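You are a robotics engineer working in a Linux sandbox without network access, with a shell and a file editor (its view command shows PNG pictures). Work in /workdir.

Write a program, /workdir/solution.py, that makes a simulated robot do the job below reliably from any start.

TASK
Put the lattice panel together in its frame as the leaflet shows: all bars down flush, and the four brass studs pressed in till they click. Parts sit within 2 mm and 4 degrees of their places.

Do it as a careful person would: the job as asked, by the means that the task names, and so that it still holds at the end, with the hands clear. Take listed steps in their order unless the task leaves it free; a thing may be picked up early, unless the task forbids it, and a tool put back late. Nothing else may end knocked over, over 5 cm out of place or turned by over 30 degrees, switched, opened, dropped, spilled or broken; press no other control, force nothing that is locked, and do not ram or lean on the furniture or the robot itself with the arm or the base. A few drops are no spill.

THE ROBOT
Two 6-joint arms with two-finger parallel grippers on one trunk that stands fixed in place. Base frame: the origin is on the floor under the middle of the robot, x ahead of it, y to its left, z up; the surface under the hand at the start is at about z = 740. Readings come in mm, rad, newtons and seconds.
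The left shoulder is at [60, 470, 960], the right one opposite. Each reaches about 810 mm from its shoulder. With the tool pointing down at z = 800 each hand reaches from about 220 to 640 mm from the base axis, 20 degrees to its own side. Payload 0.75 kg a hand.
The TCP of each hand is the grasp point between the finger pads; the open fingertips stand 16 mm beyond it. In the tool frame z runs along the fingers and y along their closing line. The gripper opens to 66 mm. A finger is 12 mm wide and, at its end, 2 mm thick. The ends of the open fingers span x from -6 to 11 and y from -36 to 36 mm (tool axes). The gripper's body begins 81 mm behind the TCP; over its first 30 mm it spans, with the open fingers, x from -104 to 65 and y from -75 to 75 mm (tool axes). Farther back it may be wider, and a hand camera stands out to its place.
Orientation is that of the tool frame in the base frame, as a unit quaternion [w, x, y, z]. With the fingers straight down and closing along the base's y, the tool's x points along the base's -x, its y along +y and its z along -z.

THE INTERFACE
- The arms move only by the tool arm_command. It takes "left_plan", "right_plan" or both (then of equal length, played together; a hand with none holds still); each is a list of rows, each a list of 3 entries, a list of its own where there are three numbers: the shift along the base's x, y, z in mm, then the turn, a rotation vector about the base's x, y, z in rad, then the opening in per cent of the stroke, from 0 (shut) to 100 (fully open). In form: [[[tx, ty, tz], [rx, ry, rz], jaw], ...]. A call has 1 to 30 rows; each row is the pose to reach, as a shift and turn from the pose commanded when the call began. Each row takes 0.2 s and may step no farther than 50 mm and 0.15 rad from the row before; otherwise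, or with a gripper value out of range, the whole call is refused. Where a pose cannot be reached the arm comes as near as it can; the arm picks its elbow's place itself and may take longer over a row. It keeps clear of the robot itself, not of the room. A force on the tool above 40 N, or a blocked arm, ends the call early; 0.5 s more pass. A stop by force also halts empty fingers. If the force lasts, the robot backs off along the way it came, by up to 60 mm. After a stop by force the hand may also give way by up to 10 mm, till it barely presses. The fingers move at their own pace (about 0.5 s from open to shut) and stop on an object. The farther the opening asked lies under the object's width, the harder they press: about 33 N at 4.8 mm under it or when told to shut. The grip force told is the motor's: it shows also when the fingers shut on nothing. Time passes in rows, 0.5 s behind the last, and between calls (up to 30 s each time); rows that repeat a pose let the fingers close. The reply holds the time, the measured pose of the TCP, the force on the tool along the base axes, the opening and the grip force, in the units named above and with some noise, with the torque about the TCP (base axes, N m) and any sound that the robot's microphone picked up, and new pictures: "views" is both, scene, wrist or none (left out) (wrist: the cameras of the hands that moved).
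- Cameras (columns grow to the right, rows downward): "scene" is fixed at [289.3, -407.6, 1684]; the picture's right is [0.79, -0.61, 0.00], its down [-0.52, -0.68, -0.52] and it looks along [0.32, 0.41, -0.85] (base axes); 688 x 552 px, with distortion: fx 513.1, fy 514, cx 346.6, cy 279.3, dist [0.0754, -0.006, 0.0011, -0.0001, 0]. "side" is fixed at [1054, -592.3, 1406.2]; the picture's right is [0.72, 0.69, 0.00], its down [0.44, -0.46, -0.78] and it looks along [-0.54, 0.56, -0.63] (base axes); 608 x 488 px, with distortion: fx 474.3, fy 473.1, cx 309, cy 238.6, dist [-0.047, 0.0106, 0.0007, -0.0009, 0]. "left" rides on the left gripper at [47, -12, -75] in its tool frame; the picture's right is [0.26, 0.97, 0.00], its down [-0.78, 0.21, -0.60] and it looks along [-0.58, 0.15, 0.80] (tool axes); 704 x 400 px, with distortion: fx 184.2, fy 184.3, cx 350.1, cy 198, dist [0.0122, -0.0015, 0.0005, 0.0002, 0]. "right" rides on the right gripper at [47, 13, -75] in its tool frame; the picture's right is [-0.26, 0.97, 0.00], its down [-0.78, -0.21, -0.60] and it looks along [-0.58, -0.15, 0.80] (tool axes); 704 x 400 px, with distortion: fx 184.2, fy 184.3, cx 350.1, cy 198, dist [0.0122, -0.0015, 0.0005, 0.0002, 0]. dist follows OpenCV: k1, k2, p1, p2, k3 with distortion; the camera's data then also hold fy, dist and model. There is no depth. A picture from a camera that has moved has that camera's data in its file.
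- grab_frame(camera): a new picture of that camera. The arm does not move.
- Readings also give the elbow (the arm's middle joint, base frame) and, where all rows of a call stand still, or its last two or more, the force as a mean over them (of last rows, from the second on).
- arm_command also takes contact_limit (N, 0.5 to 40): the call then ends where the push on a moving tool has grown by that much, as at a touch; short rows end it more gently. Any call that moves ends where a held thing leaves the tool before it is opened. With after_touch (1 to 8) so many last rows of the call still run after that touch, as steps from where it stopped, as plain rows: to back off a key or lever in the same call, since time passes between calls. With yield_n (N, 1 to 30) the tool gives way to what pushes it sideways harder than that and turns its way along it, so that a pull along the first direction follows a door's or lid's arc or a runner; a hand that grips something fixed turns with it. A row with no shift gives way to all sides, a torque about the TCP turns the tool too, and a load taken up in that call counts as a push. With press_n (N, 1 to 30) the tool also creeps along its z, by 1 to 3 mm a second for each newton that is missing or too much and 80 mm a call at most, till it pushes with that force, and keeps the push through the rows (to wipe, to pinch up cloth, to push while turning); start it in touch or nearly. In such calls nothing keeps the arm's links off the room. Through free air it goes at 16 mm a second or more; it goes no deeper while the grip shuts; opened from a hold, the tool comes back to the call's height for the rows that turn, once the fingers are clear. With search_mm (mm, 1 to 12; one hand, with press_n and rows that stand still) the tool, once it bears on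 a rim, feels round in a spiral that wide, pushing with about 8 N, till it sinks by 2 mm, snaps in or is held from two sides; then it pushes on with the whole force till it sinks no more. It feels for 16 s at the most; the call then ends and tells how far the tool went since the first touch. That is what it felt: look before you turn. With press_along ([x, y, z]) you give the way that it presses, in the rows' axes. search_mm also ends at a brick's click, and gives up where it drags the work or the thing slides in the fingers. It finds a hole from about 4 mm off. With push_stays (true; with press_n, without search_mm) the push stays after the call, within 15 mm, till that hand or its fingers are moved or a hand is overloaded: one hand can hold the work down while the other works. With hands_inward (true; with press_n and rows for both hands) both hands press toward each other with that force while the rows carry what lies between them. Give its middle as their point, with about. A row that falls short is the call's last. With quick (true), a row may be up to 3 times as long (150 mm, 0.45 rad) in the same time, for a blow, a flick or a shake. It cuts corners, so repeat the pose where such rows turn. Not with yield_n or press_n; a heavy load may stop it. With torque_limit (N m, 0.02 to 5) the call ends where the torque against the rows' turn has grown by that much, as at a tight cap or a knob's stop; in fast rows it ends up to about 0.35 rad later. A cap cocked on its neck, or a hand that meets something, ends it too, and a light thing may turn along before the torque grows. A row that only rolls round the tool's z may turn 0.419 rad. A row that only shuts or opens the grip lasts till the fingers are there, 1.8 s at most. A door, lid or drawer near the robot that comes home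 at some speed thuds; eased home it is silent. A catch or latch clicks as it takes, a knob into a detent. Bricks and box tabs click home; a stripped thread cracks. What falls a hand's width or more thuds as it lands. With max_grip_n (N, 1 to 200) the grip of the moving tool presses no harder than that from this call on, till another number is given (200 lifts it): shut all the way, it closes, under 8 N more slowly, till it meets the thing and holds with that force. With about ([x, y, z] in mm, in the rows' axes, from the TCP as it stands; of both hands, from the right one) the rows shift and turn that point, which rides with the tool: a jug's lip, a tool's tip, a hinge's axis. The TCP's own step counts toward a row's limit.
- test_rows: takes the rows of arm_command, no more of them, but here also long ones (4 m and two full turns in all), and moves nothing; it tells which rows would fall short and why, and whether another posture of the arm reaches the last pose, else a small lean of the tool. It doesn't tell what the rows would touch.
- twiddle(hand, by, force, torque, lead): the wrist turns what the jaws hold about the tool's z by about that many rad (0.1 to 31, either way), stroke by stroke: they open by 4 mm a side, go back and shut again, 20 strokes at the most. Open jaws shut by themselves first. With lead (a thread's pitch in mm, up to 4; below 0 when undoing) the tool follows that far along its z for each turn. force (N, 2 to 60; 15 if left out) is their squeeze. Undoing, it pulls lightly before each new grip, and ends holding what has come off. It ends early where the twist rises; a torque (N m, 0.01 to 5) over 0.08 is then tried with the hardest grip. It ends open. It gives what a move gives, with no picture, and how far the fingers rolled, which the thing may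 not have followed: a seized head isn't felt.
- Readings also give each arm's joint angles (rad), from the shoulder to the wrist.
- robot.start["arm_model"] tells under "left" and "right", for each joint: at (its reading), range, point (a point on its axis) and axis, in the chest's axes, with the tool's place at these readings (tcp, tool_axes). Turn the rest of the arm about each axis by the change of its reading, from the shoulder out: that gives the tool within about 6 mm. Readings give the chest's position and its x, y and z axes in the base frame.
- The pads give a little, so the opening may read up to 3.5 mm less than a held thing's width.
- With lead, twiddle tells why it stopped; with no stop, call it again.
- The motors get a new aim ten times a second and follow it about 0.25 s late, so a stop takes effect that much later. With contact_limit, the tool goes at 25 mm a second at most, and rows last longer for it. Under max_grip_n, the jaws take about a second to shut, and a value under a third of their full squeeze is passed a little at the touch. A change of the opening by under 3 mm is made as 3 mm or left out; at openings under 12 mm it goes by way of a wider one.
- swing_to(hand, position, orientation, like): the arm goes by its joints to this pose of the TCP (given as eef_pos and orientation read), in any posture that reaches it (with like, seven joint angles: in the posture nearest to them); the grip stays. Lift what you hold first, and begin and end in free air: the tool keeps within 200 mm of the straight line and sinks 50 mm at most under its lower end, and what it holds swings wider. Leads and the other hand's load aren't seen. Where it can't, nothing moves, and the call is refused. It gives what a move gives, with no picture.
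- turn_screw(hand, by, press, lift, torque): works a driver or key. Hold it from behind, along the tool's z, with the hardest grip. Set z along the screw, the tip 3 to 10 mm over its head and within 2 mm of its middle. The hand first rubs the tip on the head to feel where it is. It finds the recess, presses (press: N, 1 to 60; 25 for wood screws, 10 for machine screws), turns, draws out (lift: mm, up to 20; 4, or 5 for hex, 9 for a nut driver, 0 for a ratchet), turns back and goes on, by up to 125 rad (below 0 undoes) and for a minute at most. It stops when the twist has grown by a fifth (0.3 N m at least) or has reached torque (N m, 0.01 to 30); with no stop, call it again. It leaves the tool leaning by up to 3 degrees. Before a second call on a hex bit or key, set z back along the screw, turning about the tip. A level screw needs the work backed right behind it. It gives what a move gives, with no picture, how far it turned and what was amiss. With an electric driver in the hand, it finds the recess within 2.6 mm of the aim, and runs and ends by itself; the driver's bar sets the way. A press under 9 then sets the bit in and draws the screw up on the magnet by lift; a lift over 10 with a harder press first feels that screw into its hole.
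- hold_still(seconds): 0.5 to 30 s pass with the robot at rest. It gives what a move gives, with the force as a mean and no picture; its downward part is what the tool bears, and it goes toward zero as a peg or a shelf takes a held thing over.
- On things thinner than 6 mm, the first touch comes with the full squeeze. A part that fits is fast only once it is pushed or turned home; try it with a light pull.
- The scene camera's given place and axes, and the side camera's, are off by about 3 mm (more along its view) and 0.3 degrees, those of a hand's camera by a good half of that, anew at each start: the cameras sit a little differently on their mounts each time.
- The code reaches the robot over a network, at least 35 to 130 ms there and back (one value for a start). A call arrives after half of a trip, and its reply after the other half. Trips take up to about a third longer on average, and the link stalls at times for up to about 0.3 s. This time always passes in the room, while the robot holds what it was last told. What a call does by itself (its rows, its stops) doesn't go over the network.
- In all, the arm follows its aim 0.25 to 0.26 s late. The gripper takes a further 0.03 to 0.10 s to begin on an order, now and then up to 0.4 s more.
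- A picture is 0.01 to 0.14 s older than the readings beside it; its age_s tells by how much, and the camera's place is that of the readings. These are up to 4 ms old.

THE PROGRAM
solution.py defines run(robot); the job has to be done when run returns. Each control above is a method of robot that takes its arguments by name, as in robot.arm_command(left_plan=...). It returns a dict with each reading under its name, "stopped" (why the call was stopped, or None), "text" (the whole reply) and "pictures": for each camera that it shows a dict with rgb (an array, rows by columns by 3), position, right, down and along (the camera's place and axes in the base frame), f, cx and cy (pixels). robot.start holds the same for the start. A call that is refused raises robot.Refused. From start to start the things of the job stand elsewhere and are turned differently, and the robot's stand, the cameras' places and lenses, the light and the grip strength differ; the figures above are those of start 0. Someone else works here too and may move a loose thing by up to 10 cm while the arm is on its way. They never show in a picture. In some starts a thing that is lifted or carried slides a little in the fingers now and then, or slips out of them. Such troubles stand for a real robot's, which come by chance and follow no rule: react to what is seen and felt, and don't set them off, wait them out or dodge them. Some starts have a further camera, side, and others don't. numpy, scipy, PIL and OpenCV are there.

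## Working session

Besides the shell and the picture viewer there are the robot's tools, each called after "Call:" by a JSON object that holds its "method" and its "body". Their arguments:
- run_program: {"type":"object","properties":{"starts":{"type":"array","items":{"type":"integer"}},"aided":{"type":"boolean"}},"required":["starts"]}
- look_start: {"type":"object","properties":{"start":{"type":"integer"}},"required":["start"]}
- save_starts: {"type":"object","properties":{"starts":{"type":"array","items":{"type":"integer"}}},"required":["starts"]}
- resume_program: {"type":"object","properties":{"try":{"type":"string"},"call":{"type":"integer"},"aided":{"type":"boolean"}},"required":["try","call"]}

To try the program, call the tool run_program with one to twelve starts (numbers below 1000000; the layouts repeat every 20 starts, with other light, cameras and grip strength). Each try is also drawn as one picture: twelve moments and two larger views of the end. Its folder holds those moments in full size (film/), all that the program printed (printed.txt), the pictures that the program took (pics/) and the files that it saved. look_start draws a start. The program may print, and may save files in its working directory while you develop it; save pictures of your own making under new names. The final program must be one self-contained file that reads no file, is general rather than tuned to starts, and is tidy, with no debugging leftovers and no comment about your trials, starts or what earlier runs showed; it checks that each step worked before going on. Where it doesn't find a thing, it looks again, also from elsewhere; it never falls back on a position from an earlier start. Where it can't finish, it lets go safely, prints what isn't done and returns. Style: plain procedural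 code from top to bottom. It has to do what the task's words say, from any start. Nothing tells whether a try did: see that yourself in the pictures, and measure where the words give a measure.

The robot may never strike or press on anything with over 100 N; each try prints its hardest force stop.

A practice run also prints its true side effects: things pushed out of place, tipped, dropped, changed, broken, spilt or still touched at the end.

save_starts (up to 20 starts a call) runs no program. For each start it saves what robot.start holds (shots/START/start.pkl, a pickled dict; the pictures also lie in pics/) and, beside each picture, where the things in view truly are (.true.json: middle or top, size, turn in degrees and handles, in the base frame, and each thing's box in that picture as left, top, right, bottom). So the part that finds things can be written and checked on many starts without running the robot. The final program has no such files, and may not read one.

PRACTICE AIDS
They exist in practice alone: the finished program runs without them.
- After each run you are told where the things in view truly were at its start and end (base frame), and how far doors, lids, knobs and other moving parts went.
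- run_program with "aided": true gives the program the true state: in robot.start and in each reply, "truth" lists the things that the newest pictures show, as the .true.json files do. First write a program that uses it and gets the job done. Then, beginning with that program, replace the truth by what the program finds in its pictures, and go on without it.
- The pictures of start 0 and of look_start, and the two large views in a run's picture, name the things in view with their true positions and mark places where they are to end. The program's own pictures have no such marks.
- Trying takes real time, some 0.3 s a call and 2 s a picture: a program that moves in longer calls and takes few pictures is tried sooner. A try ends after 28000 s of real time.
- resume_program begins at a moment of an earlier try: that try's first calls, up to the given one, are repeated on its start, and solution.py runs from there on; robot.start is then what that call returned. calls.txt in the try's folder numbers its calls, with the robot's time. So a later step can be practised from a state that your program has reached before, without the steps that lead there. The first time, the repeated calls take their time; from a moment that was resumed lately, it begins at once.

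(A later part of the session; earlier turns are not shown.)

View /workdir/runs/052_start188/film.png

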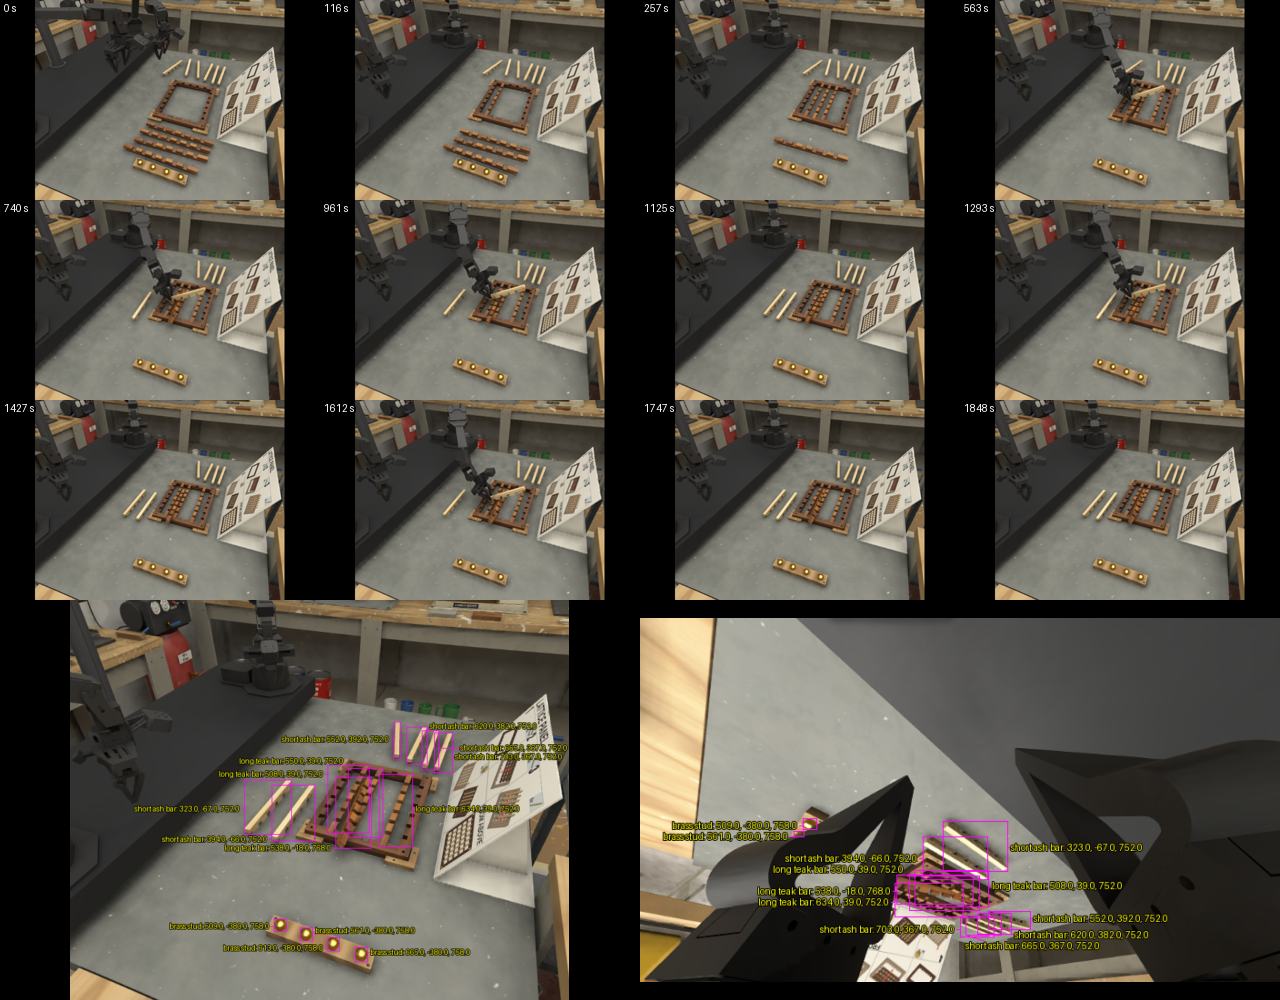

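View /workdir/runs/052_start190/film.png

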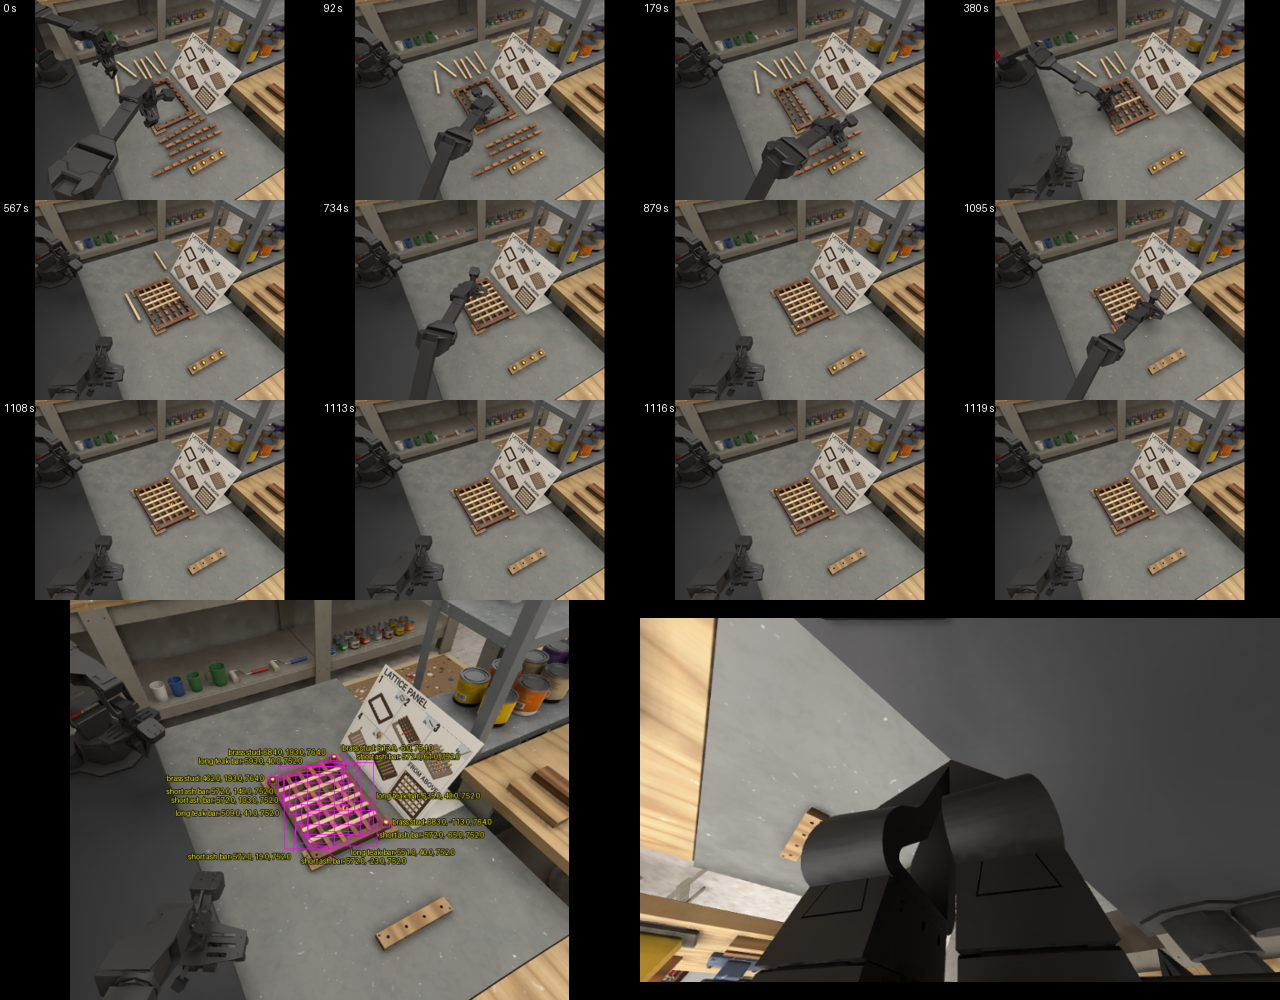

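```bash
cd /workdir && cat src/40_look.py src/50_plan.py
```

```text
# ---------------------------------------------------------------- looking

def without(things, part):
    return [thing for thing in things if thing is not part]


def of_kind(things, kind):
    return [thing for thing in things if thing["kind"] == kind]


def spread_in(axes, sizes):
    """Likely shifts along these axes and turns about them, as the columns of a matrix."""
    return (np.kron(np.eye(2), axes) * sizes)[:, np.flatnonzero(sizes)]


LYING_STUD = spread_in(np.eye(3), (3, 3, 0, 0, 0, 0.25))


def spread_of(thing):
    """The ways in which a thing may lie off its believed pose."""
    if thing["kind"] == "stud" and not upright(thing["pose"]):
        return LYING_STUD
    roll = 0 if upright(thing["pose"]) else 0.1
    sizes = {"loose": (3, 3, 3, roll, 0.02, 0.015) if perched(thing) else (3, 3, 0, 0, 0, 0.015),
             "home": (0.4, 0.4, 0, 0, 0, 0.002)}
    return spread_in(turn(UP * yaw_of(thing["pose"])), sizes.get(thing["state"], np.zeros(6)))


def look(arm, things):
    """Take a picture with the arm's camera; learn from it where the arm and the things in view are."""
    camera = camera_of(arm["robot"].grab_frame(camera=arm["hand"])["pictures"][arm["hand"]])
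    errors, doubt = arm["errors"], arm["doubt"]
    errors[18:], doubt[18:], doubt[:, 18:] = 0, 0, 0
    doubt[18:, 18:] = np.diag(ERROR_SIZES[18:] ** 2)
    tool = tool_pose(arm)
    camera["pose"] = expected = tool @ nudged(arm["mount"], errors[12:18])
    hide_fingers(camera, tool, arm["gap"])
    at_camera = carried(expected[:3, 3] - tool[:3, 3])
    effect = np.hstack([at_camera @ jacobian_of(arm, arm["joints"] + errors[:6])[1],
                        carried(expected[:3, 3] - arm["points"][1]), np.kron(np.eye(2), tool[:3, :3]), at_camera])
    prior = effect @ doubt @ effect.T
    spread = np.linalg.cholesky(prior)
    for thing in things:
        thing.update(spread=spread_of(thing), unsure=thing["state"] == "held", seen=0, match=0.0)
        if thing["unsure"]:
            thing["pose"] = tool @ thing["grip"]
    best, well_known = None, np.trace(prior[3:, 3:]) < 0.012 ** 2
    for step in [np.zeros(6)] if well_known else best_steps(camera, things, camera, spread):
        trial = dict(camera, pose=nudged(expected, step)), [dict(thing) for thing in things]
        fit(*trial, spread, (10, 7, 5, 3, 2, 2))
        best = trial if best is None or trial[0]["match"] > best[0]["match"] else best
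        if best[0]["match"] > 0.6:
            break
    camera, found = best
    if camera["match"] > 0.45:
        gain = doubt @ effect.T @ np.linalg.inv(prior)
        errors += gain @ difference(camera["pose"], expected)
        doubt += gain @ (camera["doubt"] - prior) @ gain.T
        arm["good looks"] += 1
    else:
        camera["pose"] = expected
    for thing, now in zip(things, found):
        thing.update(seen=now["seen"], match=now["match"])
        if camera["match"] > 0.45 and now["seen"] > 15 and now["match"] > 0.45:
            thing["pose"] = now["pose"]
    return camera


def support(thing):
    """How strongly the last picture spoke for a thing's pose, from 0 to 1."""
    return thing["match"] * thing["seen"] / (thing["seen"] + 20)


def refit(camera, things, thing, guesses, spread, reaches=(7, 5, 3, 2, 2)):
    """A copy of the thing, fitted to the picture from the best of the guessed poses."""
    backdrop = [dict(other, backdrop=True, spread=np.zeros((6, 0))) for other in without(things, thing)]
    trials = [dict(thing, pose=guess, spread=spread, unsure=False) for guess in guesses]
    for trial in trials:
        fit(dict(camera), [trial] + backdrop, np.zeros((6, 0)), reaches)
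    return max(trials, key=support)


def make_sure(camera, things, part):
    """Search round a part's believed pose if the picture did not bear that out. Tells whether it is seen."""
    if part["match"] < 0.5 or camera["match"] <= 0.45:
        spread, alone = 2.5 * spread_of(part), [dict(thing, backdrop=thing is not part) for thing in things]
        steps = best_steps(camera, alone, next(thing for thing in alone if not thing["backdrop"]), spread)
        found = refit(camera, things, part, [nudged(part["pose"], step) for step in steps], spread)
        if found["seen"] > 15 and found["match"] > max(0.5, part["match"] + 0.15):
            part.update(pose=found["pose"], seen=found["seen"], match=found["match"])
    return part["seen"] > 15 and part["match"] > 0.45


def cross_edges(camera, things, bar, pose):
    """Of the points on a bar's ends and notches at this pose: how many the picture bears out, and how many it shows."""
    trial = [dict(bar, pose=pose)] + [dict(thing, backdrop=True) for thing in without(things, bar)]
    edges = edge_points(camera, trial, 2.0)
    if len(edges["owner"]) == 0:
        return 0, 0
    pixels = edge_pixels(camera, trial, edges)[0]
    motion = edge_pixels(camera, trial, dict(edges, local=edges["local"] + X))[0] - pixels
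    crossing = np.abs((motion * edges["across"]).sum(1))
    score, exact = edge_profiles(camera, edges, pixels, 3)
    score = (score * (np.abs(exact) < 1 + crossing[:, None])).max(1)[crossing > 0.3 * np.linalg.norm(motion, axis=1)]
    return score.sum(), len(score)


def align(camera, things, bar):
    """Shift a bar along itself if its ends and notches then suit the picture clearly better. Tells whether they do."""
    def merit(pose):
        return np.dot(cross_edges(camera, things, bar, pose), (1, -0.3))

    best = max((bar["pose"] @ pose_of(X * shift) for shift in range(-100, 101, 2)), key=merit)
    if merit(best) > max(merit(bar["pose"]) + 8, 2):
        bar["pose"] = refit(camera, things, bar, [best], spread_of(bar))["pose"]
    return merit(bar["pose"]) > 0 or cross_edges(camera, things, bar, bar["pose"])[1] < 18


# ---------------------------------------------------------------- planning

HALF_LENGTH = {"long": INNER[0] + TENON, "short": INNER[1] + TENON, "stud": 0.0}
HOVER = 55.0                    # how high a part is carried over its place
STAND_EDGE = np.array([170.0, 820.0])   # x and z of the front edge of the robot's stand
RELEASE = 3.0                   # how high over its seat a part is let go


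def resting(kind, roll=0):
    """The pose of a part that lies on the table, rolled over by so many degrees."""
    pose = pose_of([0, 0, 0], turn(X * np.radians(roll)))
    return raised(pose, TABLE_Z - apply(pose, SHAPES[kind]["points"])[:, 2].min())


def upright(pose):
    return pose[2, 2] > 0.9 and abs(pose[2, 1]) < 0.1


def perched(part):
    """Whether a part is a bar that lies on top of something, if only with one end."""
    lying = TABLE_Z + np.abs(part["pose"][2, 1:3]) @ (WIDTH / 2, HEIGHT / 2)
    return part["kind"] in ("long", "short") and part["pose"][2, 3] > lying + 2


def hand_pose(tip, heading, lean, roll=0.0):
    """The tool with its fingertips at tip; they point down, ahead by lean and to the left by roll."""
    axes = turn(UP * heading) @ turn(X * roll) @ turn(-Y * lean) @ np.diag([-1.0, 1.0, -1.0])
    return pose_of(tip - TIP * axes[:, 2], axes)


def hand_points(opening):
    """Points along the fingers and round the gripper's body, in the tool's axes."""
    share = (np.linspace(0, 1, 18) ** 1.6)[:, None, None]
    finger = (FINGER[0][:4] * (1 - share) + FINGER[0][4:] * share).reshape(-1, 3) + [0, opening / 2, 0]
    body, camera = block((-110, -20, 70), (-78, 0, 78), (-78,)), block((65,), (-25, 25), (-63,))
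    return np.vstack([finger, finger * [1, -1, 1], body, camera])


def outline_points(kind):
    shape = SHAPES[kind]
    low, high = shape["low"].min(0), shape["high"].max(0)
    return block(np.linspace(low[0], high[0], 2 + int(high[0] / 6)), (low[1], high[1]), (low[2], high[2]))


def axis_points(part, beyond=0):
    half = HALF_LENGTH[part["kind"]] + beyond
    return apply(part["pose"], np.linspace(-X, X, 1 + int(half)) * half)


def clearance(points, things):
    """The least distance from the points to any of the things."""
    least = 50.0
    for thing in things:
        low, high = SHAPES[thing["kind"]]["low"], SHAPES[thing["kind"]]["high"]
        local = apply(inverse(thing["pose"]), points)
        local = local[np.all((local > low.min(0) - least) & (local < high.max(0) + least), axis=1), None]
        if len(local):
            least = min(least, np.linalg.norm(np.maximum(low - local, local - high).clip(0), axis=2).min())
    return least


def hold_of(taking, pose, opening, width, across, pads, cost):
    """A way to hold a part, in the part's axes.

    The tool stands at taking, so wide open, before it shuts, and at pose once it holds; the pads then lie
    width apart along across, and pads is the point between them.
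    """
    return {"take": taking, "pose": pose, "opening": opening, "width": width, "across": across, "pads": pads,
            "cost": cost}


def lean_cost(lean):
    return ((lean - 0.3) / 0.3) ** 2


def side_holds(rolls, depth, costs):
    """Holds across a bar at one of its teeth, which cost more or less from the near end to the far one.

    A rolled hand tips the bar over to itself as it shuts.
    """
    holds = []
    for k, heading, lean, roll in product(range(-2, 3), (0, np.pi), np.radians(range(0, 41, 5)), np.radians(rolls)):
        ahead, c, s = np.cos(heading), np.cos(roll), abs(np.sin(roll))
        middle = X * (PITCH * k + ahead * (2.4 + 10 * np.sin(lean)))
        tip, opening = middle + UP * (HEIGHT / 2 - depth + 7 * np.sin(lean)), 25.0
        taking = pose = hand_pose(tip, heading, lean)
        if roll:
            side = Y * ahead * np.sign(roll)
            normal = side * c + UP * s
            lower = middle - side * (WIDTH / 2 + 2) + UP * (HEIGHT / 2 - depth + 2 * s + 7 * np.sin(lean) * c)
            opening = WIDTH / 2 * c + HEIGHT / 2 * s + 3 - lower @ normal
            taking = hand_pose(lower + normal * opening / 2, heading, lean, roll)
            pose = hand_pose(tip + UP * 10 * s, heading, lean)
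        cost = costs[2 + round(k * ahead)] + lean_cost(lean) + (roll / 0.25) ** 2 + 2 * bool(roll)
        holds.append(hold_of(taking, pose, opening, WIDTH, Y, X * PITCH * k, cost))
    return holds


def tooth_holds():
    """Holds along a long bar, with a finger in the notch on either side of a tooth."""
    holds = []
    for k, heading, lean in product(range(-2, 3), (np.pi / 2, -np.pi / 2), np.radians(range(10, 41, 5))):
        tip = X * PITCH * k + Y * np.sin(heading) * (1 + 7 * np.cos(lean)) + UP * (1.5 + 7 * np.sin(lean))
        pose, cost = hand_pose(tip, heading, lean), 3 + 0.4 * k * k + lean_cost(lean)
        holds.append(hold_of(pose, pose, TOOTH + 6, TOOTH, X, X * PITCH * k + UP * 6, cost))
    return holds


def head_holds():
    """Holds on the head of a stud from all sides. Up to a lean of 60 degrees the fingers leave its underside free."""
    holds, leans = [], [*range(-170, -40, 10), *range(-40, 60, 5), *range(60, 181, 10)]
    for heading, lean in product(np.radians(range(0, 360, 15)), np.radians(leans)):
        pose = hand_pose(UP * 5, heading, lean) @ pose_of([-2, 0, 4])
        if abs(lean) < 1.1:
            pose = raised(pose, 2 - apply(pose, FINGER[0][:4])[:, 2].min())
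        cost = min(lean_cost(lean), 5 + abs(lean))
        holds.append(hold_of(pose, pose, 2 * HEAD_RADIUS + 9, 2 * HEAD_RADIUS, pose[:3, 1], UP * 6, cost))
    return holds


def turning_holds(out):
    """Holds on a tooth of a fallen bar, whose teeth point to out: from all sides, but clear of the bar's back."""
    holds, blade = [], np.linspace(FINGER[0][:4], FINGER[0][4:], 140).reshape(-1, 3) * [1, 0, 1]
    leans = np.radians(range(-170, 181, 10))
    for k, heading, lean, depth in product(range(-2, 3), (np.pi / 2, -np.pi / 2), leans, (3, -3)):
        pads = X * PITCH * k + 6 * out
        pose = hand_pose(pads, heading, lean) @ pose_of([-2, 0, depth])
        points = apply(pose, blade)
        if pose[:3, 2] @ out < 0.7:
            pose = pose_of(out * max(0, 1 - (points[np.abs(points[:, 1]) < WIDTH / 2 + 1] @ out).min())) @ pose
            holds.append(hold_of(pose, pose, TOOTH + 6, TOOTH, X, pads, 3 + 0.6 * k * k - 0.4 * depth))
    return holds


def fetching_holds(kind, roll, height):
    """Holds from above on a part that lies rolled over, with the fingertips this high over the table."""
    holds, rest = [], resting(kind, roll)
    sides, steps = apply(rest, SHAPES[kind]["points"])[:, 1], range(-2, 3) if HALF_LENGTH[kind] else [0]
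    for k, heading, lean in product(steps, (0, np.pi), np.radians((10, 25, 35, 45))):
        tip = [PITCH * k + np.cos(heading) * (2.4 + 7 * np.sin(lean)), (sides.min() + sides.max()) / 2,
               TABLE_Z + height + 7 * np.sin(lean)]
        pose = inverse(rest) @ hand_pose(tip, heading, lean)
        cost = (4 if HALF_LENGTH[kind] else 12) + 0.6 * k * k + lean_cost(lean)
        holds.append(hold_of(pose, pose, np.ptp(sides) + 10, np.ptp(sides), rest[1, :3], X * PITCH * k, cost))
    return holds


# Holds that serve to seat a part, further ones that serve only to move a bar, and those for a fallen part.
HOLDS = {"long": side_holds([0], 21, (1, 0.3, 0, 1.3, 3)) + tooth_holds(),
         "short": side_holds([0], 17, (0, 3, 3, 4, 5)), "stud": head_holds()}
ROUGH_HOLDS = {kind: side_holds([-35, -25, -15, 0, 15, 25, 35], 21, (1, 0.3, 0, 1.3, 3)) for kind in ("long", "short")}
FALLEN_HOLDS = {kind: turning_holds(out) + fetching_holds(kind, 90, 3) + fetching_holds(kind, 180, 11)
                + ROUGH_HOLDS[kind] for kind, out in (("long", UP), ("short", -UP))}
FALLEN_HOLDS["stud"] = HOLDS["stud"] + fetching_holds("stud", STUD_TILT, 1.5)

# How far rolled over a fallen part is let go on the table, in degrees, and what that costs. It then tips on by itself.
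BAR_TUMBLES = {10: 20, 20: 22, 90: 50, 105: 53, 135: 55, 180: 80}
TUMBLES = {"long": BAR_TUMBLES, "short": BAR_TUMBLES, "stud": {STUD_TILT: 20, 90: 35, 105: 45, 180: 80}}


def strain(arm, tool, things, opening):
    """What it costs to work at this pose of the tool: little when it is well in reach and clear of the things."""
    shoulder = arm["points"][1] + arm["errors"][6:9]
    stretch = max(length(tool[:3, 3] + UP * rise - tool[:3, 2] * arm["forearm"] - shoulder) for rise in (0, HOVER))
    joints = solve(arm, tool) if stretch < 592 else None
    if joints is None or joints[4] < 0.3 or abs(joints[5]) > 2.6:
        return np.inf
    points, obstacles = apply(tool, hand_points(opening)), things + [dict(things[0], kind="cleats")]
    room = min(clearance(points, obstacles), 5 * (points[:, 2].min() - TABLE_Z), -oversteps(things, points)[1] - 20)
    if room < 0.5:
        return np.inf
    return (max(0, stretch - 567) / 7) ** 2 + max(0, 5 - room) + 6 * max(0, 0.6 - joints[4]) + 0.1 * joints[5] ** 2


def best_carry(arms, things, part, places, holds):
    """The cheapest way for one hand to take the part to one of the places: (cost, arm, hold, place)."""
    others = without(things, part)
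    best, least = (np.inf, None, None, None), min([np.inf] + [extra for extra, _ in places])
    for hold, arm in product(sorted(holds, key=lambda hold: hold["cost"]), arms):
        if hold["cost"] + least < best[0]:
            cost = hold["cost"] + strain(arm, part["pose"] @ hold["take"], others, hold["opening"])
            for extra, place in places:
                if cost + extra < best[0]:
                    total = cost + extra + strain(arm, raised(place, RELEASE) @ hold["pose"], others, hold["width"] + 7)
                    best = (total, arm, hold, place) if total < best[0] else best
    return best


def turned_ways(kind, place, cost=0.0):
    """All the ways round that a part may lie at a place, each with a cost."""
    yaws = np.radians(range(0, 360, 15 if kind == "stud" else 180))
    return [(cost, nudged(place, np.r_[0, 0, 0, UP * yaw])) for yaw in yaws]


def slots_of(frame, kind):
    """The seats of this kind of part; those of the short bars from the middle outward."""
    if kind == "long":
        return [frame @ pose_of(Y * y) for y in LONG_PLACES]
    if kind == "short":
        return [frame @ flat_pose(x, 0, 0, np.pi / 2) for x in SHORT_PLACES[[3, 2, 1, 0, 4, 5]]]
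    return [frame @ pose_of(corner) for corner in block(*[(half, -half) for half in INNER + RAIL / 2], (HEIGHT / 2,))]


def table_places(things, part, roll=0):
    """Free places on the table between the robot and the frame, for a part that is rolled over by so many degrees."""
    kind, ground = part["kind"], raised(things[0]["pose"], -things[0]["pose"][2, 3])
    places = [ground @ pose_of([x, -INNER[1] - RAIL - gap, 0]) @ resting(kind, roll)
              for gap in (55, 90, 125, 160) for x in (0, 50, -50, 100)]
    free = [place for place in places if clearance(apply(place, outline_points(kind)), without(things, part)) > 22]
    return free[:10 if roll else 4]


def relay_places(things, part):
    """Free places to stand a part on its way: a stud in a hole, a bar on the table."""
    if part["kind"] != "stud":
        return table_places(things, part)
    holes, others = slots_of(things[0]["pose"], "stud"), without(things[1:], part)
    return [hole for hole in holes if clearance(apply(hole, [UP * HEAD_HEIGHT / 2]), others) > 5]


def plan_carry(arms, things, part, slot):
    """The next carry on a part's way to its slot: (cost, arm, hold, place, last).

    It goes straight there or to a relay; a fallen part may first have to be turned over on the table.
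    """
    kind, others = part["kind"], without(things, part)
    best = (np.inf, None, None, None, False)
    if kind == "stud" or upright(part["pose"]):
        best = best_carry(arms, things, part, turned_ways(kind, slot), HOLDS[kind]) + (True,)
        onward = []
        for place in relay_places(things, part) if best[0] > 9 else []:
            cost = best_carry(arms, others, {"pose": place}, turned_ways(kind, slot), HOLDS[kind])[0]
            onward += turned_ways(kind, place, 6 + cost)
        relay = best_carry(arms, things, part, onward, HOLDS[kind] + ROUGH_HOLDS.get(kind, [])) + (False,)
        best = relay if relay[0] < best[0] else best
    if best[0] > 30 and not upright(part["pose"]):
        onward = [way for roll, cost in TUMBLES[kind].items()
                  for rank, place in enumerate(table_places(things, part, roll))
                  for way in turned_ways(kind, place, cost + 0.3 * rank)]
        tumble = best_carry(arms, things, part, onward, FALLEN_HOLDS[kind]) + (False,)
        best = tumble if tumble[0] < best[0] else best
    return best


# ---------------------------------------------------------------- travelling

# How far up and how far back toward the shoulder the hand may go round, the shortest ways first.
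DETOURS = sorted(product((0, 25, 55, 90, 150), (0, 40, -40, 80, 130, 200)), key=lambda way: way[0] + 0.4 * abs(way[1]))


def withdrawn(arm, tool, rise, back):
    toward = (arm["points"][1] - tool[:3, 3]) * [1, 0.5, 0]
    return pose_of(tool[:3, 3] + UP * rise + toward * back / length(toward), tool[:3, :3])


def oversteps(things, points):
    """How far points lie too low over the parts, too near the stand, and too near the leaflet behind the frame."""
    _, y, z = apply(inverse(things[0]["pose"]), points).T if things else np.zeros((3, 1))
    return np.array([TABLE_Z + HOVER - 10 - points[:, 2].min(), (STAND_EDGE - points[:, [0, 2]]).min(1).max() + 25,
                     (y - 0.35 * z).max() - INNER[1] - RAIL - 8])


def drawn_back(things, tool, points):
    """The tool shifted toward the robot till these points of it lie in front of the leaflet; None if they do."""
    too_far = oversteps(things, apply(tool, points))[2]
    return pose_of(-too_far * things[0]["pose"][:3, 1]) @ tool if too_far > 3 else None


def travel(arm, things, goal, opening=None):
    """Go to a pose over the table by a way on which the hand and its load stay clear. Tells whether it got there.

    Beside the leaflet it doesn't swing, but goes straight in and out.
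    """
    load = [apply(thing["grip"], outline_points(thing["kind"])) for thing in things if thing["state"] == "held"]
    points = np.vstack([hand_points(STROKE)] + load)
    too_low = oversteps(things, apply(tool_pose(arm), points))[0]
    if too_low > 2:
        move(arm, raised(tool_pose(arm), too_low + 8), speed=15)
    way_out, way_in = drawn_back(things, tool_pose(arm), points), drawn_back(things, goal, points)
    if way_out is not None and not move(arm, way_out, speed=20):
        return False
    ends = tool_pose(arm), goal if way_in is None else way_in
    allowed = np.max([oversteps(things, apply(pose, points)) for pose in ends], axis=0).clip(0) + 3
    for rise, back in DETOURS:
        goals = [withdrawn(arm, pose, rise, back) for pose in ends] * bool(rise or back) + [ends[1]]
        goals = [pose for pose in goals if pose is ends[1] or solve(arm, pose) is not None]
        for path in (path_through(arm, goals), [solve(arm, pose) for pose in goals]):
            if path and path[-1] is not None:
                legs = zip([arm["joints"]] + path, path)
                way = np.vstack([np.linspace(a, b, 3 + int(12 * np.abs(b - a).max())) for a, b in legs])
                if all(np.all(oversteps(things, apply(tool_pose(arm, joints), points)) < allowed) for joints in way):
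                    return drive(arm, path, opening=opening) and (way_in is None or move(arm, goal, speed=20))
    return False


def park(arm, things):
    """Fold the arm away over the stand, where it hides the least of the table."""
    shoulder = arm["points"][1]
    heading = -np.sign(shoulder[1]) * np.radians(60)
    rest = hand_pose(np.r_[shoulder[:2], STAND_EDGE[1] + 90] + turn(UP * heading) @ X * 190, heading, 0.0)
    return length(difference(tool_pose(arm), rest)[:3]) < 40 or travel(arm, things, rest)


def make_way(arms, things, busy=None):
    """Park all arms but the busy one. Tells whether they are parked."""
    return all([park(arm, things) for arm in arms if arm is not busy])
```

```bash
cd /workdir && cat src/55_find.py
```

```text
# ---------------------------------------------------------------- finding things

CELL = 2.0
AREA = np.dstack(np.meshgrid(np.arange(170, 900, CELL), np.arange(-600, 640, CELL)))    # the table within reach
COUNTS = {"long": len(LONG_PLACES), "short": len(SHORT_PLACES), "stud": len(HOLDER_PLACES)}
SPINE = {"long": -HEIGHT / 4, "short": HEIGHT / 4}      # the middle of the side of a bar that has no notches
TOP_TONES = {"frame": (-0.2, 0.48), "long": (0.15, 0.7), "short": (0.55, 0.38)}
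ON_TABLE = spread_in(np.eye(3), (3, 3, 0, 0, 0, 0.03))

# Where the left hand looks round from: its fingertips from the frame's middle, its heading and its lean in degrees.
VIEWS = ((-120, 110, 130, -30, 10), (-60, 100, 75, -90, 25), (-60, 220, 75, -10, 25), (-150, 330, 170, 0, 10),
         (-300, 130, 170, -20, 0))


def brass_of(camera):
    """The pixels that show brass, which is yellower than any of the woods, or a highlight on it."""
    red, green, blue = camera["image"].transpose(2, 0, 1)
    yellow = green - blue - 0.6 * (red - green).clip(0) > 0.068 * (red + green + blue + 0.3)
    highlight = (green > camera["glare"][1] * 0.93) & (cv2.dilate(yellow.astype(np.uint8), np.ones((7, 7))) > 0)
    return ((yellow | highlight) & ~camera["hidden"]).astype(np.float32)


def likeness(camera, kind, level):
    """For each cell of the area: how much the picture shows the colour of this kind at that level."""
    pixels = project(camera, apply(inverse(camera["pose"]), np.dstack([AREA, np.full(AREA.shape[:2], level)])))
    if kind == "stud":
        like = sample(brass_of(camera), pixels)
    else:
        like = np.exp(-0.5 * (((tone(sample(camera["image"], pixels)) - TOP_TONES[kind]) / 0.22) ** 2).sum(2))
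    return (like * in_view(camera, pixels)).astype(np.float32)


def top_view(kind, poses):
    """The level of some parts' tops, and weights that count for these tops and against a band round them."""
    reach = int(max(np.abs(apply(pose, SHAPES[kind]["points"])[:, :2]).sum(1).max() for pose in poses) / CELL) + 7
    cells, depth = CELL * np.arange(-reach, reach + 1), 12 if kind == "stud" else 2
    far = cast(UP * (TABLE_Z + 1e4), block(cells, cells, (-1e4,)), [{"kind": kind, "pose": pose} for pose in poses])[0]
    heights = 1e4 * (1 - far).reshape(len(cells), -1).T
    top = (heights > heights.max() - depth).astype(np.float32)
    band = cv2.dilate(top, np.ones((11, 11), np.uint8)) - cv2.dilate(top, np.ones((5, 5), np.uint8))
    return TABLE_Z + heights.max() - depth / 3, top / top.sum() - 1.8 * band / band.sum()


def sightings(camera, kind, poses, count):
    """Shifts and turns on the table that bring these parts to where the picture looks most like them: (score, pose)."""
    level, weights = top_view(kind, poses)
    like, middle = likeness(camera, kind, level), (len(weights) - 1) / 2
    best, yaws = np.zeros_like(like), np.zeros_like(like)
    for yaw in np.arange(0, 180 if abs(poses[0][2, 2]) > 0.9 else 360, 2.5):
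        turned = cv2.warpAffine(weights, cv2.getRotationMatrix2D((middle, middle), -yaw, 1), weights.shape)
        score = cv2.filter2D(like, -1, turned, borderType=cv2.BORDER_CONSTANT)
        yaws[score > best], best = yaw, np.maximum(best, score)
    peaks = np.argwhere((best > 0.25) & (best == cv2.dilate(best, np.ones((9, 9), np.uint8))))
    peaks = sorted(map(tuple, peaks), key=lambda peak: -best[peak])[:count]
    return [(best[peak], flat_pose(*AREA[peak], 0, np.radians(yaws[peak]))) for peak in peaks]


def missing(things, kind):
    return COUNTS[kind] - len(of_kind(things, kind))


def find_frame(camera, things):
    """Put the frame first among the things, its y pointing away from the robot."""
    for _, place in sightings(camera, "frame", [resting("frame")], 3):
        pose = place @ resting("frame") @ flat_pose(0, 0, 0, np.pi * (place[0, 1] < 0))
        frame = refit(camera, [], {"kind": "frame", "state": "fixed"}, [pose], ON_TABLE)
        if frame["match"] > 0.45:
            things.append(frame)
            return


def holes_of(holder):
    return [holder @ pose_of(X * x) for x in HOLDER_PLACES]


def find_holder(camera, things):
    """Find the holder by the row of studs that stand in it."""
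    top = pose_of(UP * (TABLE_Z + HOLDER_HEIGHT))
    for score, place in sightings(camera, "stud", holes_of(top), 1):
        guesses = [nudged(place @ top, np.r_[shift, 0, 0, 0]) for shift in block((-7, 0, 7), (-7, 0, 7), (0,))]
        holder = refit(camera, things, {"kind": "holder", "state": "loose"}, guesses, ON_TABLE, (3, 2, 2))
        if score > 0.45 and holder["match"] > 0.45:
            things += [holder] + [{"kind": "stud", "state": "loose", "pose": hole} for hole in holes_of(holder["pose"])]


def ray_at(camera, ray, level):
    return camera["pose"][:3, 3] + ray * (level - camera["pose"][2, 3]) / ray[2]


def ground_under(things, points):
    """The level of the highest surface at each of the points."""
    eye = points.mean(0) + UP * 1e5
    return eye[2] + cast(eye, points - eye, things)[0] * (points[:, 2] - eye[2])


def come_to_rest(camera, things, kind, pose):
    """The pose of a bar that the camera sees as this level one, once it has tipped on the things as far as it can."""
    over_ground = pose[2, 3] - apply(pose, outline_points(kind))[:, 2].min()
    ends = axis_points({"kind": kind, "pose": pose}, -4)[[0, -1]]
    shares, slopes = np.linspace(-1, 1, 100), np.arange(-40, 41)
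    for _ in range(2):
        middles = (ground_under(things, np.linspace(*ends, len(shares))) - np.outer(slopes, shares)).max(1)
        levels = middles.min() + over_ground + slopes[middles.argmin()] * shares[[0, -1]]
        ends = np.array([ray_at(camera, end - camera["pose"][:3, 3], level) for end, level in zip(ends, levels)])
    way = (ends[1] - ends[0]) / length(ends[1] - ends[0])
    return pose_of(ends.mean(0), turn(np.cross(pose[:3, 0], way)) @ pose[:3, :3])


def slanted(slot, half, heights, shift=0.0):
    """A bar over its slot with its two ends (at -half and at half) at these heights, shifted along itself."""
    return slot @ pose_of([shift, 0, np.mean(heights)], turn(Y * np.arcsin((heights[0] - heights[1]) / (2 * half))))


def ways_in(slot, kind):
    """The poses of a bar in this slot, with either end down in its pocket or caught on top of it."""
    return [slanted(slot, HALF_LENGTH[kind], heights) for heights in product((0, HEIGHT / 2), repeat=2)]


def same_bar(camera, bar, other):
    """Whether the camera sees much of a bar where it sees the other."""
    eye = camera["pose"][:3, 3]
    return np.mean(cast(eye, axis_points(bar) - eye, [other])[1] == 0) > 0.3


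def find_bars(camera, things, kind):
    """Add the bars that are not known yet: upright on the table, unless another way to lie suits clearly better."""
    camera = dict(camera, hidden=camera["hidden"].copy())
    for bar in of_kind(things, kind):
        hide(camera, apply(bar["pose"], outline_points(kind)), 0)
    guesses = []
    for roll, rise in product((0, 90, 180), (0, HEIGHT / 2, HEIGHT)):
        level = raised(resting(kind, roll), rise)
        for _, place in sightings(camera, kind, [level], 8 if rise else 14):
            rest = come_to_rest(camera, things, kind, place @ level)
            guesses += [rest] * bool(abs(rest[2, 3] - level[2, 3]) < 8)
            for slot in slots_of(things[0]["pose"], kind) if roll == rise == 0 else []:
                if length(difference(place, slot)[:2]) < 12 and abs(place[:3, 0] @ slot[:3, 1]) < 0.06:
                    guesses += ways_in(slot, kind)
    bars = [refit(camera, things, {"kind": kind, "state": "loose"}, [guess], ON_TABLE, (3, 2, 2)) for guess in guesses]
    for bar in sorted(bars, key=lambda bar: -support(bar) - 0.05 * upright(bar["pose"]) + 0.03 * perched(bar)):
        if missing(things, kind) and bar["match"] > 0.55 and bar["seen"] > 25:
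            if not any(same_bar(camera, bar, other) for other in of_kind(things, kind)):
                things.append(bar)


def find_all(camera, things):
    """Add whatever the picture shows of the frame, the holder and the bars that are not known yet."""
    if not things:
        find_frame(camera, things)
    if things and not of_kind(things, "holder"):
        find_holder(camera, things)
    for kind in ("short", "long"):
        if things and missing(things, kind):
            find_bars(camera, things, kind)


def off_ray(camera, ray, pose):
    """How far the head of a stud at this pose is from a ray of the camera."""
    return length(np.cross(apply(pose, UP * HEAD_HEIGHT / 2) - camera["pose"][:3, 3], ray)) / length(ray)


def across_ray(camera, ray):
    """Two steps across the ray that each move it by a millimetre near the table."""
    return np.linalg.svd(ray[None])[2][1:] * ray[2] / (TABLE_Z + 15 - camera["pose"][2, 3])


def stray_brass(camera, things):
    """Rays to the brass patches of a stud's size that no known stud accounts for, the fullest first."""
    lens, found = np.vstack([np.c_[np.diag(camera["focal"]), camera["centre"]], UP]), []
    patches = cv2.morphologyEx(brass_of(camera).astype(np.uint8), cv2.MORPH_OPEN, np.ones((3, 3)))
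    for outline in cv2.findContours(patches, cv2.RETR_EXTERNAL, cv2.CHAIN_APPROX_NONE)[0]:
        rays = cv2.undistortPoints(outline.astype(float), lens, np.array(camera["dist"]))
        rays = cv2.convertPointsToHomogeneous(rays)[:, 0]
        rays = rays @ camera["pose"][:3, :3].T / np.linalg.norm(rays, axis=1)[:, None]
        ray = (rays.min(0) + rays.max(0)) / 2
        spot = ray_at(camera, ray, TABLE_Z + 15)[:2]
        narrow, wide = sorted(cv2.minAreaRect((rays @ np.linalg.pinv(across_ray(camera, ray))).astype(np.float32))[1])
        known = any(off_ray(camera, ray, stud["pose"]) < 14 for stud in of_kind(things, "stud"))
        in_reach = ray[2] < 0 and np.all((spot > AREA[0, 0]) & (spot < AREA[-1, -1]))
        if in_reach and 7 < narrow and wide < 45 and not known:
            found.append((-narrow, tuple(ray)))
    return [np.array(ray) for _, ray in sorted(found)]


def stud_guesses(camera, things, ray):
    """The ways a stud may lie along the ray: on the table or on top of a thing."""
    rests = [flat_pose(0, 0, 0, yaw) @ resting("stud", roll)
             for roll in (STUD_TILT, 90) for yaw in np.radians(range(0, 360, 20))] + [resting("stud", 180)]
    guesses = []
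    for rise in (0, HOLDER_HEIGHT, HEIGHT):
        spot = ray_at(camera, ray, TABLE_Z + rise + HEAD_RADIUS)
        if np.any(np.abs(ground_under(things, spot + block((-5, 0, 5), (-5, 0, 5), (0,))) - TABLE_Z - rise) < 2):
            guesses += [pose_of(np.r_[spot[:2] - 3 * rest[:2, 2], rise]) @ rest for rest in rests]
    return guesses


def brass_cover(camera, things, stud):
    """How well the outline of a stud, which is not among the things, agrees with the brass pixels round it: 0 to 1."""
    eye, steps = camera["pose"][:3, 3], np.arange(-24, 25)
    ray = apply(stud["pose"], UP * HEAD_HEIGHT / 4) - eye
    rays = ray + block(steps, steps, (0,))[:, :2] @ np.linalg.svd(ray[None])[2][1:]
    pixels = project(camera, rays @ camera["pose"][:3, :3])
    expected, shown = cast(eye, rays, [stud] + things)[1] == 0, sample(brass_of(camera), pixels[None])[0]
    both = np.array([expected, shown]) * in_view(camera, pixels)
    return both.min(0).sum() / max(both.max(0).sum(), 1)


def stud_near(camera, things, spot, believed=()):
    """The unknown stud that a close picture shows near the spot, or None. Its outline must cover the brass pixels."""
    rays = [ray for ray in stray_brass(camera, things) if off_ray(camera, ray, pose_of(spot)) < 45]
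    if not rays:
        return None
    ray, best = rays[0], (0.62, None)
    holes = slots_of(things[0]["pose"], "stud")
    holes += [hole for holder in of_kind(things, "holder") for hole in holes_of(holder["pose"])]
    standing = spread_in(np.eye(3), (1, 1, 2, 0, 0, 0))
    guesses = [(0.12, raised(hole, PROUD / 2), standing) for hole in holes if off_ray(camera, ray, hole) < 8]
    guesses += [(0.03, pose, LYING_STUD) for pose in believed]
    guesses += [(0, pose, LYING_STUD) for pose in stud_guesses(camera, things, ray)]
    for favour, guess, spread in guesses:
        stud = refit(camera, things, {"kind": "stud", "state": "loose"}, [guess], spread, (5, 3, 2, 2))
        score = favour + brass_cover(camera, things, stud)
        best = (score, stud) if score > best[0] else best
    return best[1]


def evidence(camera, things):
    """How well the things explain the picture: the edge points that it bears out count for them, the rest against."""
    camera, rigid = dict(camera), np.zeros((6, 0))
    fit(camera, [dict(thing, spread=rigid) for thing in things], rigid, (2,))
    return (camera["match"] - 0.4) * camera["seen"]


def bar_near(camera, things, bar):
    """The unknown bar that a close picture shows round this one's place, however it is rolled and tilted, or None."""
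    backdrop, bars = [dict(thing, backdrop=True) for thing in things], []
    for aside, rise, yaw, roll in product((0, 35, -35), (14, 28), (0, np.pi), np.radians(range(0, 181, 30))):
        place = flat_pose(*bar["pose"][:2, 3], TABLE_Z + rise, yaw_of(bar["pose"]) + yaw) @ pose_of(Y * aside)
        trial = {"kind": bar["kind"], "state": "loose", "pose": place @ pose_of([0, 0, 0], turn(X * roll))}
        spread = spread_in(place[:3, :3], (22, 14, 6, 0.12, 0.06, 0.1))
        for step in best_steps(camera, [trial] + backdrop, trial, spread):
            bars.append(refit(camera, things, trial, [nudged(trial["pose"], step)], spread, (10, 7, 5, 3, 2, 2)))
    least = evidence(camera, things) + 40
    bars = (found for found in sorted(bars, key=support, reverse=True) if support(found) > 0.55)
    found = next((found for found in bars if evidence(camera, things + [found]) > least), None)
    if found and not perched(found):
        roll = 90 * round(np.arccos(found["pose"][2, 2].clip(-1, 1)) / (np.pi / 2))
        found["pose"] = flat_pose(*found["pose"][:2, 3], 0, yaw_of(found["pose"])) @ resting(bar["kind"], roll)
    return found if found and align(camera, things, found) else None


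def seek(arms, things, bar):
    """While a bar is missing, look round the place where it was lost, from up to three sides."""
    middle, views, tried = np.r_[bar["pose"][:2, 3], TABLE_Z + HEIGHT], [], []
    for arm, swing, lean in product(arms, np.radians(range(0, 360, 20)), np.radians((15, 30, 45))):
        view = hand_pose(middle, yaw_of(bar["pose"]) + swing, lean) @ pose_of([-20, 0, -125])
        views.append((strain(arm, view, things, STROKE) + 8 * np.cos(swing) ** 2 + lean_cost(lean - 0.2), arm, view))
    for cost, arm, view in sorted(views, key=lambda view: view[0]):
        fresh = len(tried) < 3 and all(length(difference(view, other)[3:]) > 0.6 for other in tried)
        if missing(things, bar["kind"]) and fresh and cost < np.inf:
            tried.append(view)
            if make_way(arms, things, arm) and travel(arm, things, view, STROKE):
                found = bar_near(look(arm, things), things, bar)
                things += [found] if found else []


def viewpoints(arm, things):
    """Poses of the tool from which its camera overlooks the frame and the table on its own side."""
    side = np.sign(arm["points"][1][1])
    middle = things[0]["pose"][:3, 3] if things else np.r_[AREA.mean((0, 1)), TABLE_Z]
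    return [hand_pose(middle + [x, side * y, z], side * np.radians(heading), np.radians(lean))
            for x, y, z, heading, lean in VIEWS]


def displaced(camera, things, thing):
    """Whether the picture shows bare table along the top of a loose bar."""
    if thing["kind"] not in SPINE or thing["state"] != "loose":
        return False
    eye, up = camera["pose"][:3, 3], thing["pose"][:3, 2]
    points = axis_points(thing) + up * [1, 1, 0] * SPINE[thing["kind"]] + UP * (WIDTH / 2 + 3 * abs(up[2]))
    pixels = project(camera, apply(inverse(camera["pose"]), points))
    rgb = sample(camera["image"], pixels[None])[0]
    brightness, redness = tone(rgb).T
    bare = (np.abs(brightness) < 0.35) & (redness < 0.15) & np.all(rgb < camera["glare"], axis=1)
    return np.sum(bare & (cast(eye, points - eye, things)[1] >= 0) & in_view(camera, pixels)) > 6


def search(arms, things, camera):
    """Add the things that the picture shows; where it hints at a stud, look there closely."""
    find_all(camera, things)
    for hint in stray_brass(camera, things)[:3] if of_kind(things, "holder") else []:
        spot = ray_at(camera, hint, TABLE_Z + 15)
        if missing(things, "stud"):
            arm, _ = reach_over(arms, things, [spot + UP * 20, spot + UP * 35 - X * 50], STROKE)
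            stud = arm and stud_near(look(arm, things), things, spot)
            things += [stud] if stud else []


def hide_arm(camera, arm):
    """Mark what an arm and its hand hide from a fixed camera."""
    tool = tool_pose(arm)
    places = forward(arm, arm["joints"] + arm["errors"][:6])[2] + arm["errors"][6:9]
    for link, radius in ((places[[1, 2]], 65), (places[[2, 4]], 55), ([places[4], apply(tool, -80 * UP)], 50)):
        hide(camera, np.vstack([end + radius * lathe([(0.5, -0.9), (1, 0), (0.5, 0.9)], 8) for end in link]), 3)
    hide(camera, apply(tool, hand_points(arm["gap"])), 3)


def survey(arms, things):
    """Check the things in the fixed camera's picture, and find those that are not known."""
    make_way(arms, things)
    camera = camera_of(arms[0]["robot"].grab_frame(camera="scene")["pictures"]["scene"])
    for arm in arms:
        hide_arm(camera, arm)
    things[:] = [thing for thing in things if not displaced(camera, things, thing)]
    search(arms, things, camera)


def look_round(arms, things):
    """Look with the hands' cameras, while things are missing or an arm has not yet learnt its errors."""
    for arm in arms:
        for view in viewpoints(arm, things):
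            wanted = arm["good looks"] < 3 or any(missing(things, kind) for kind in COUNTS)
            if wanted and make_way(arms, things, arm) and travel(arm, things, view, STROKE / 2):
                search(arms, things, look(arm, things))
```

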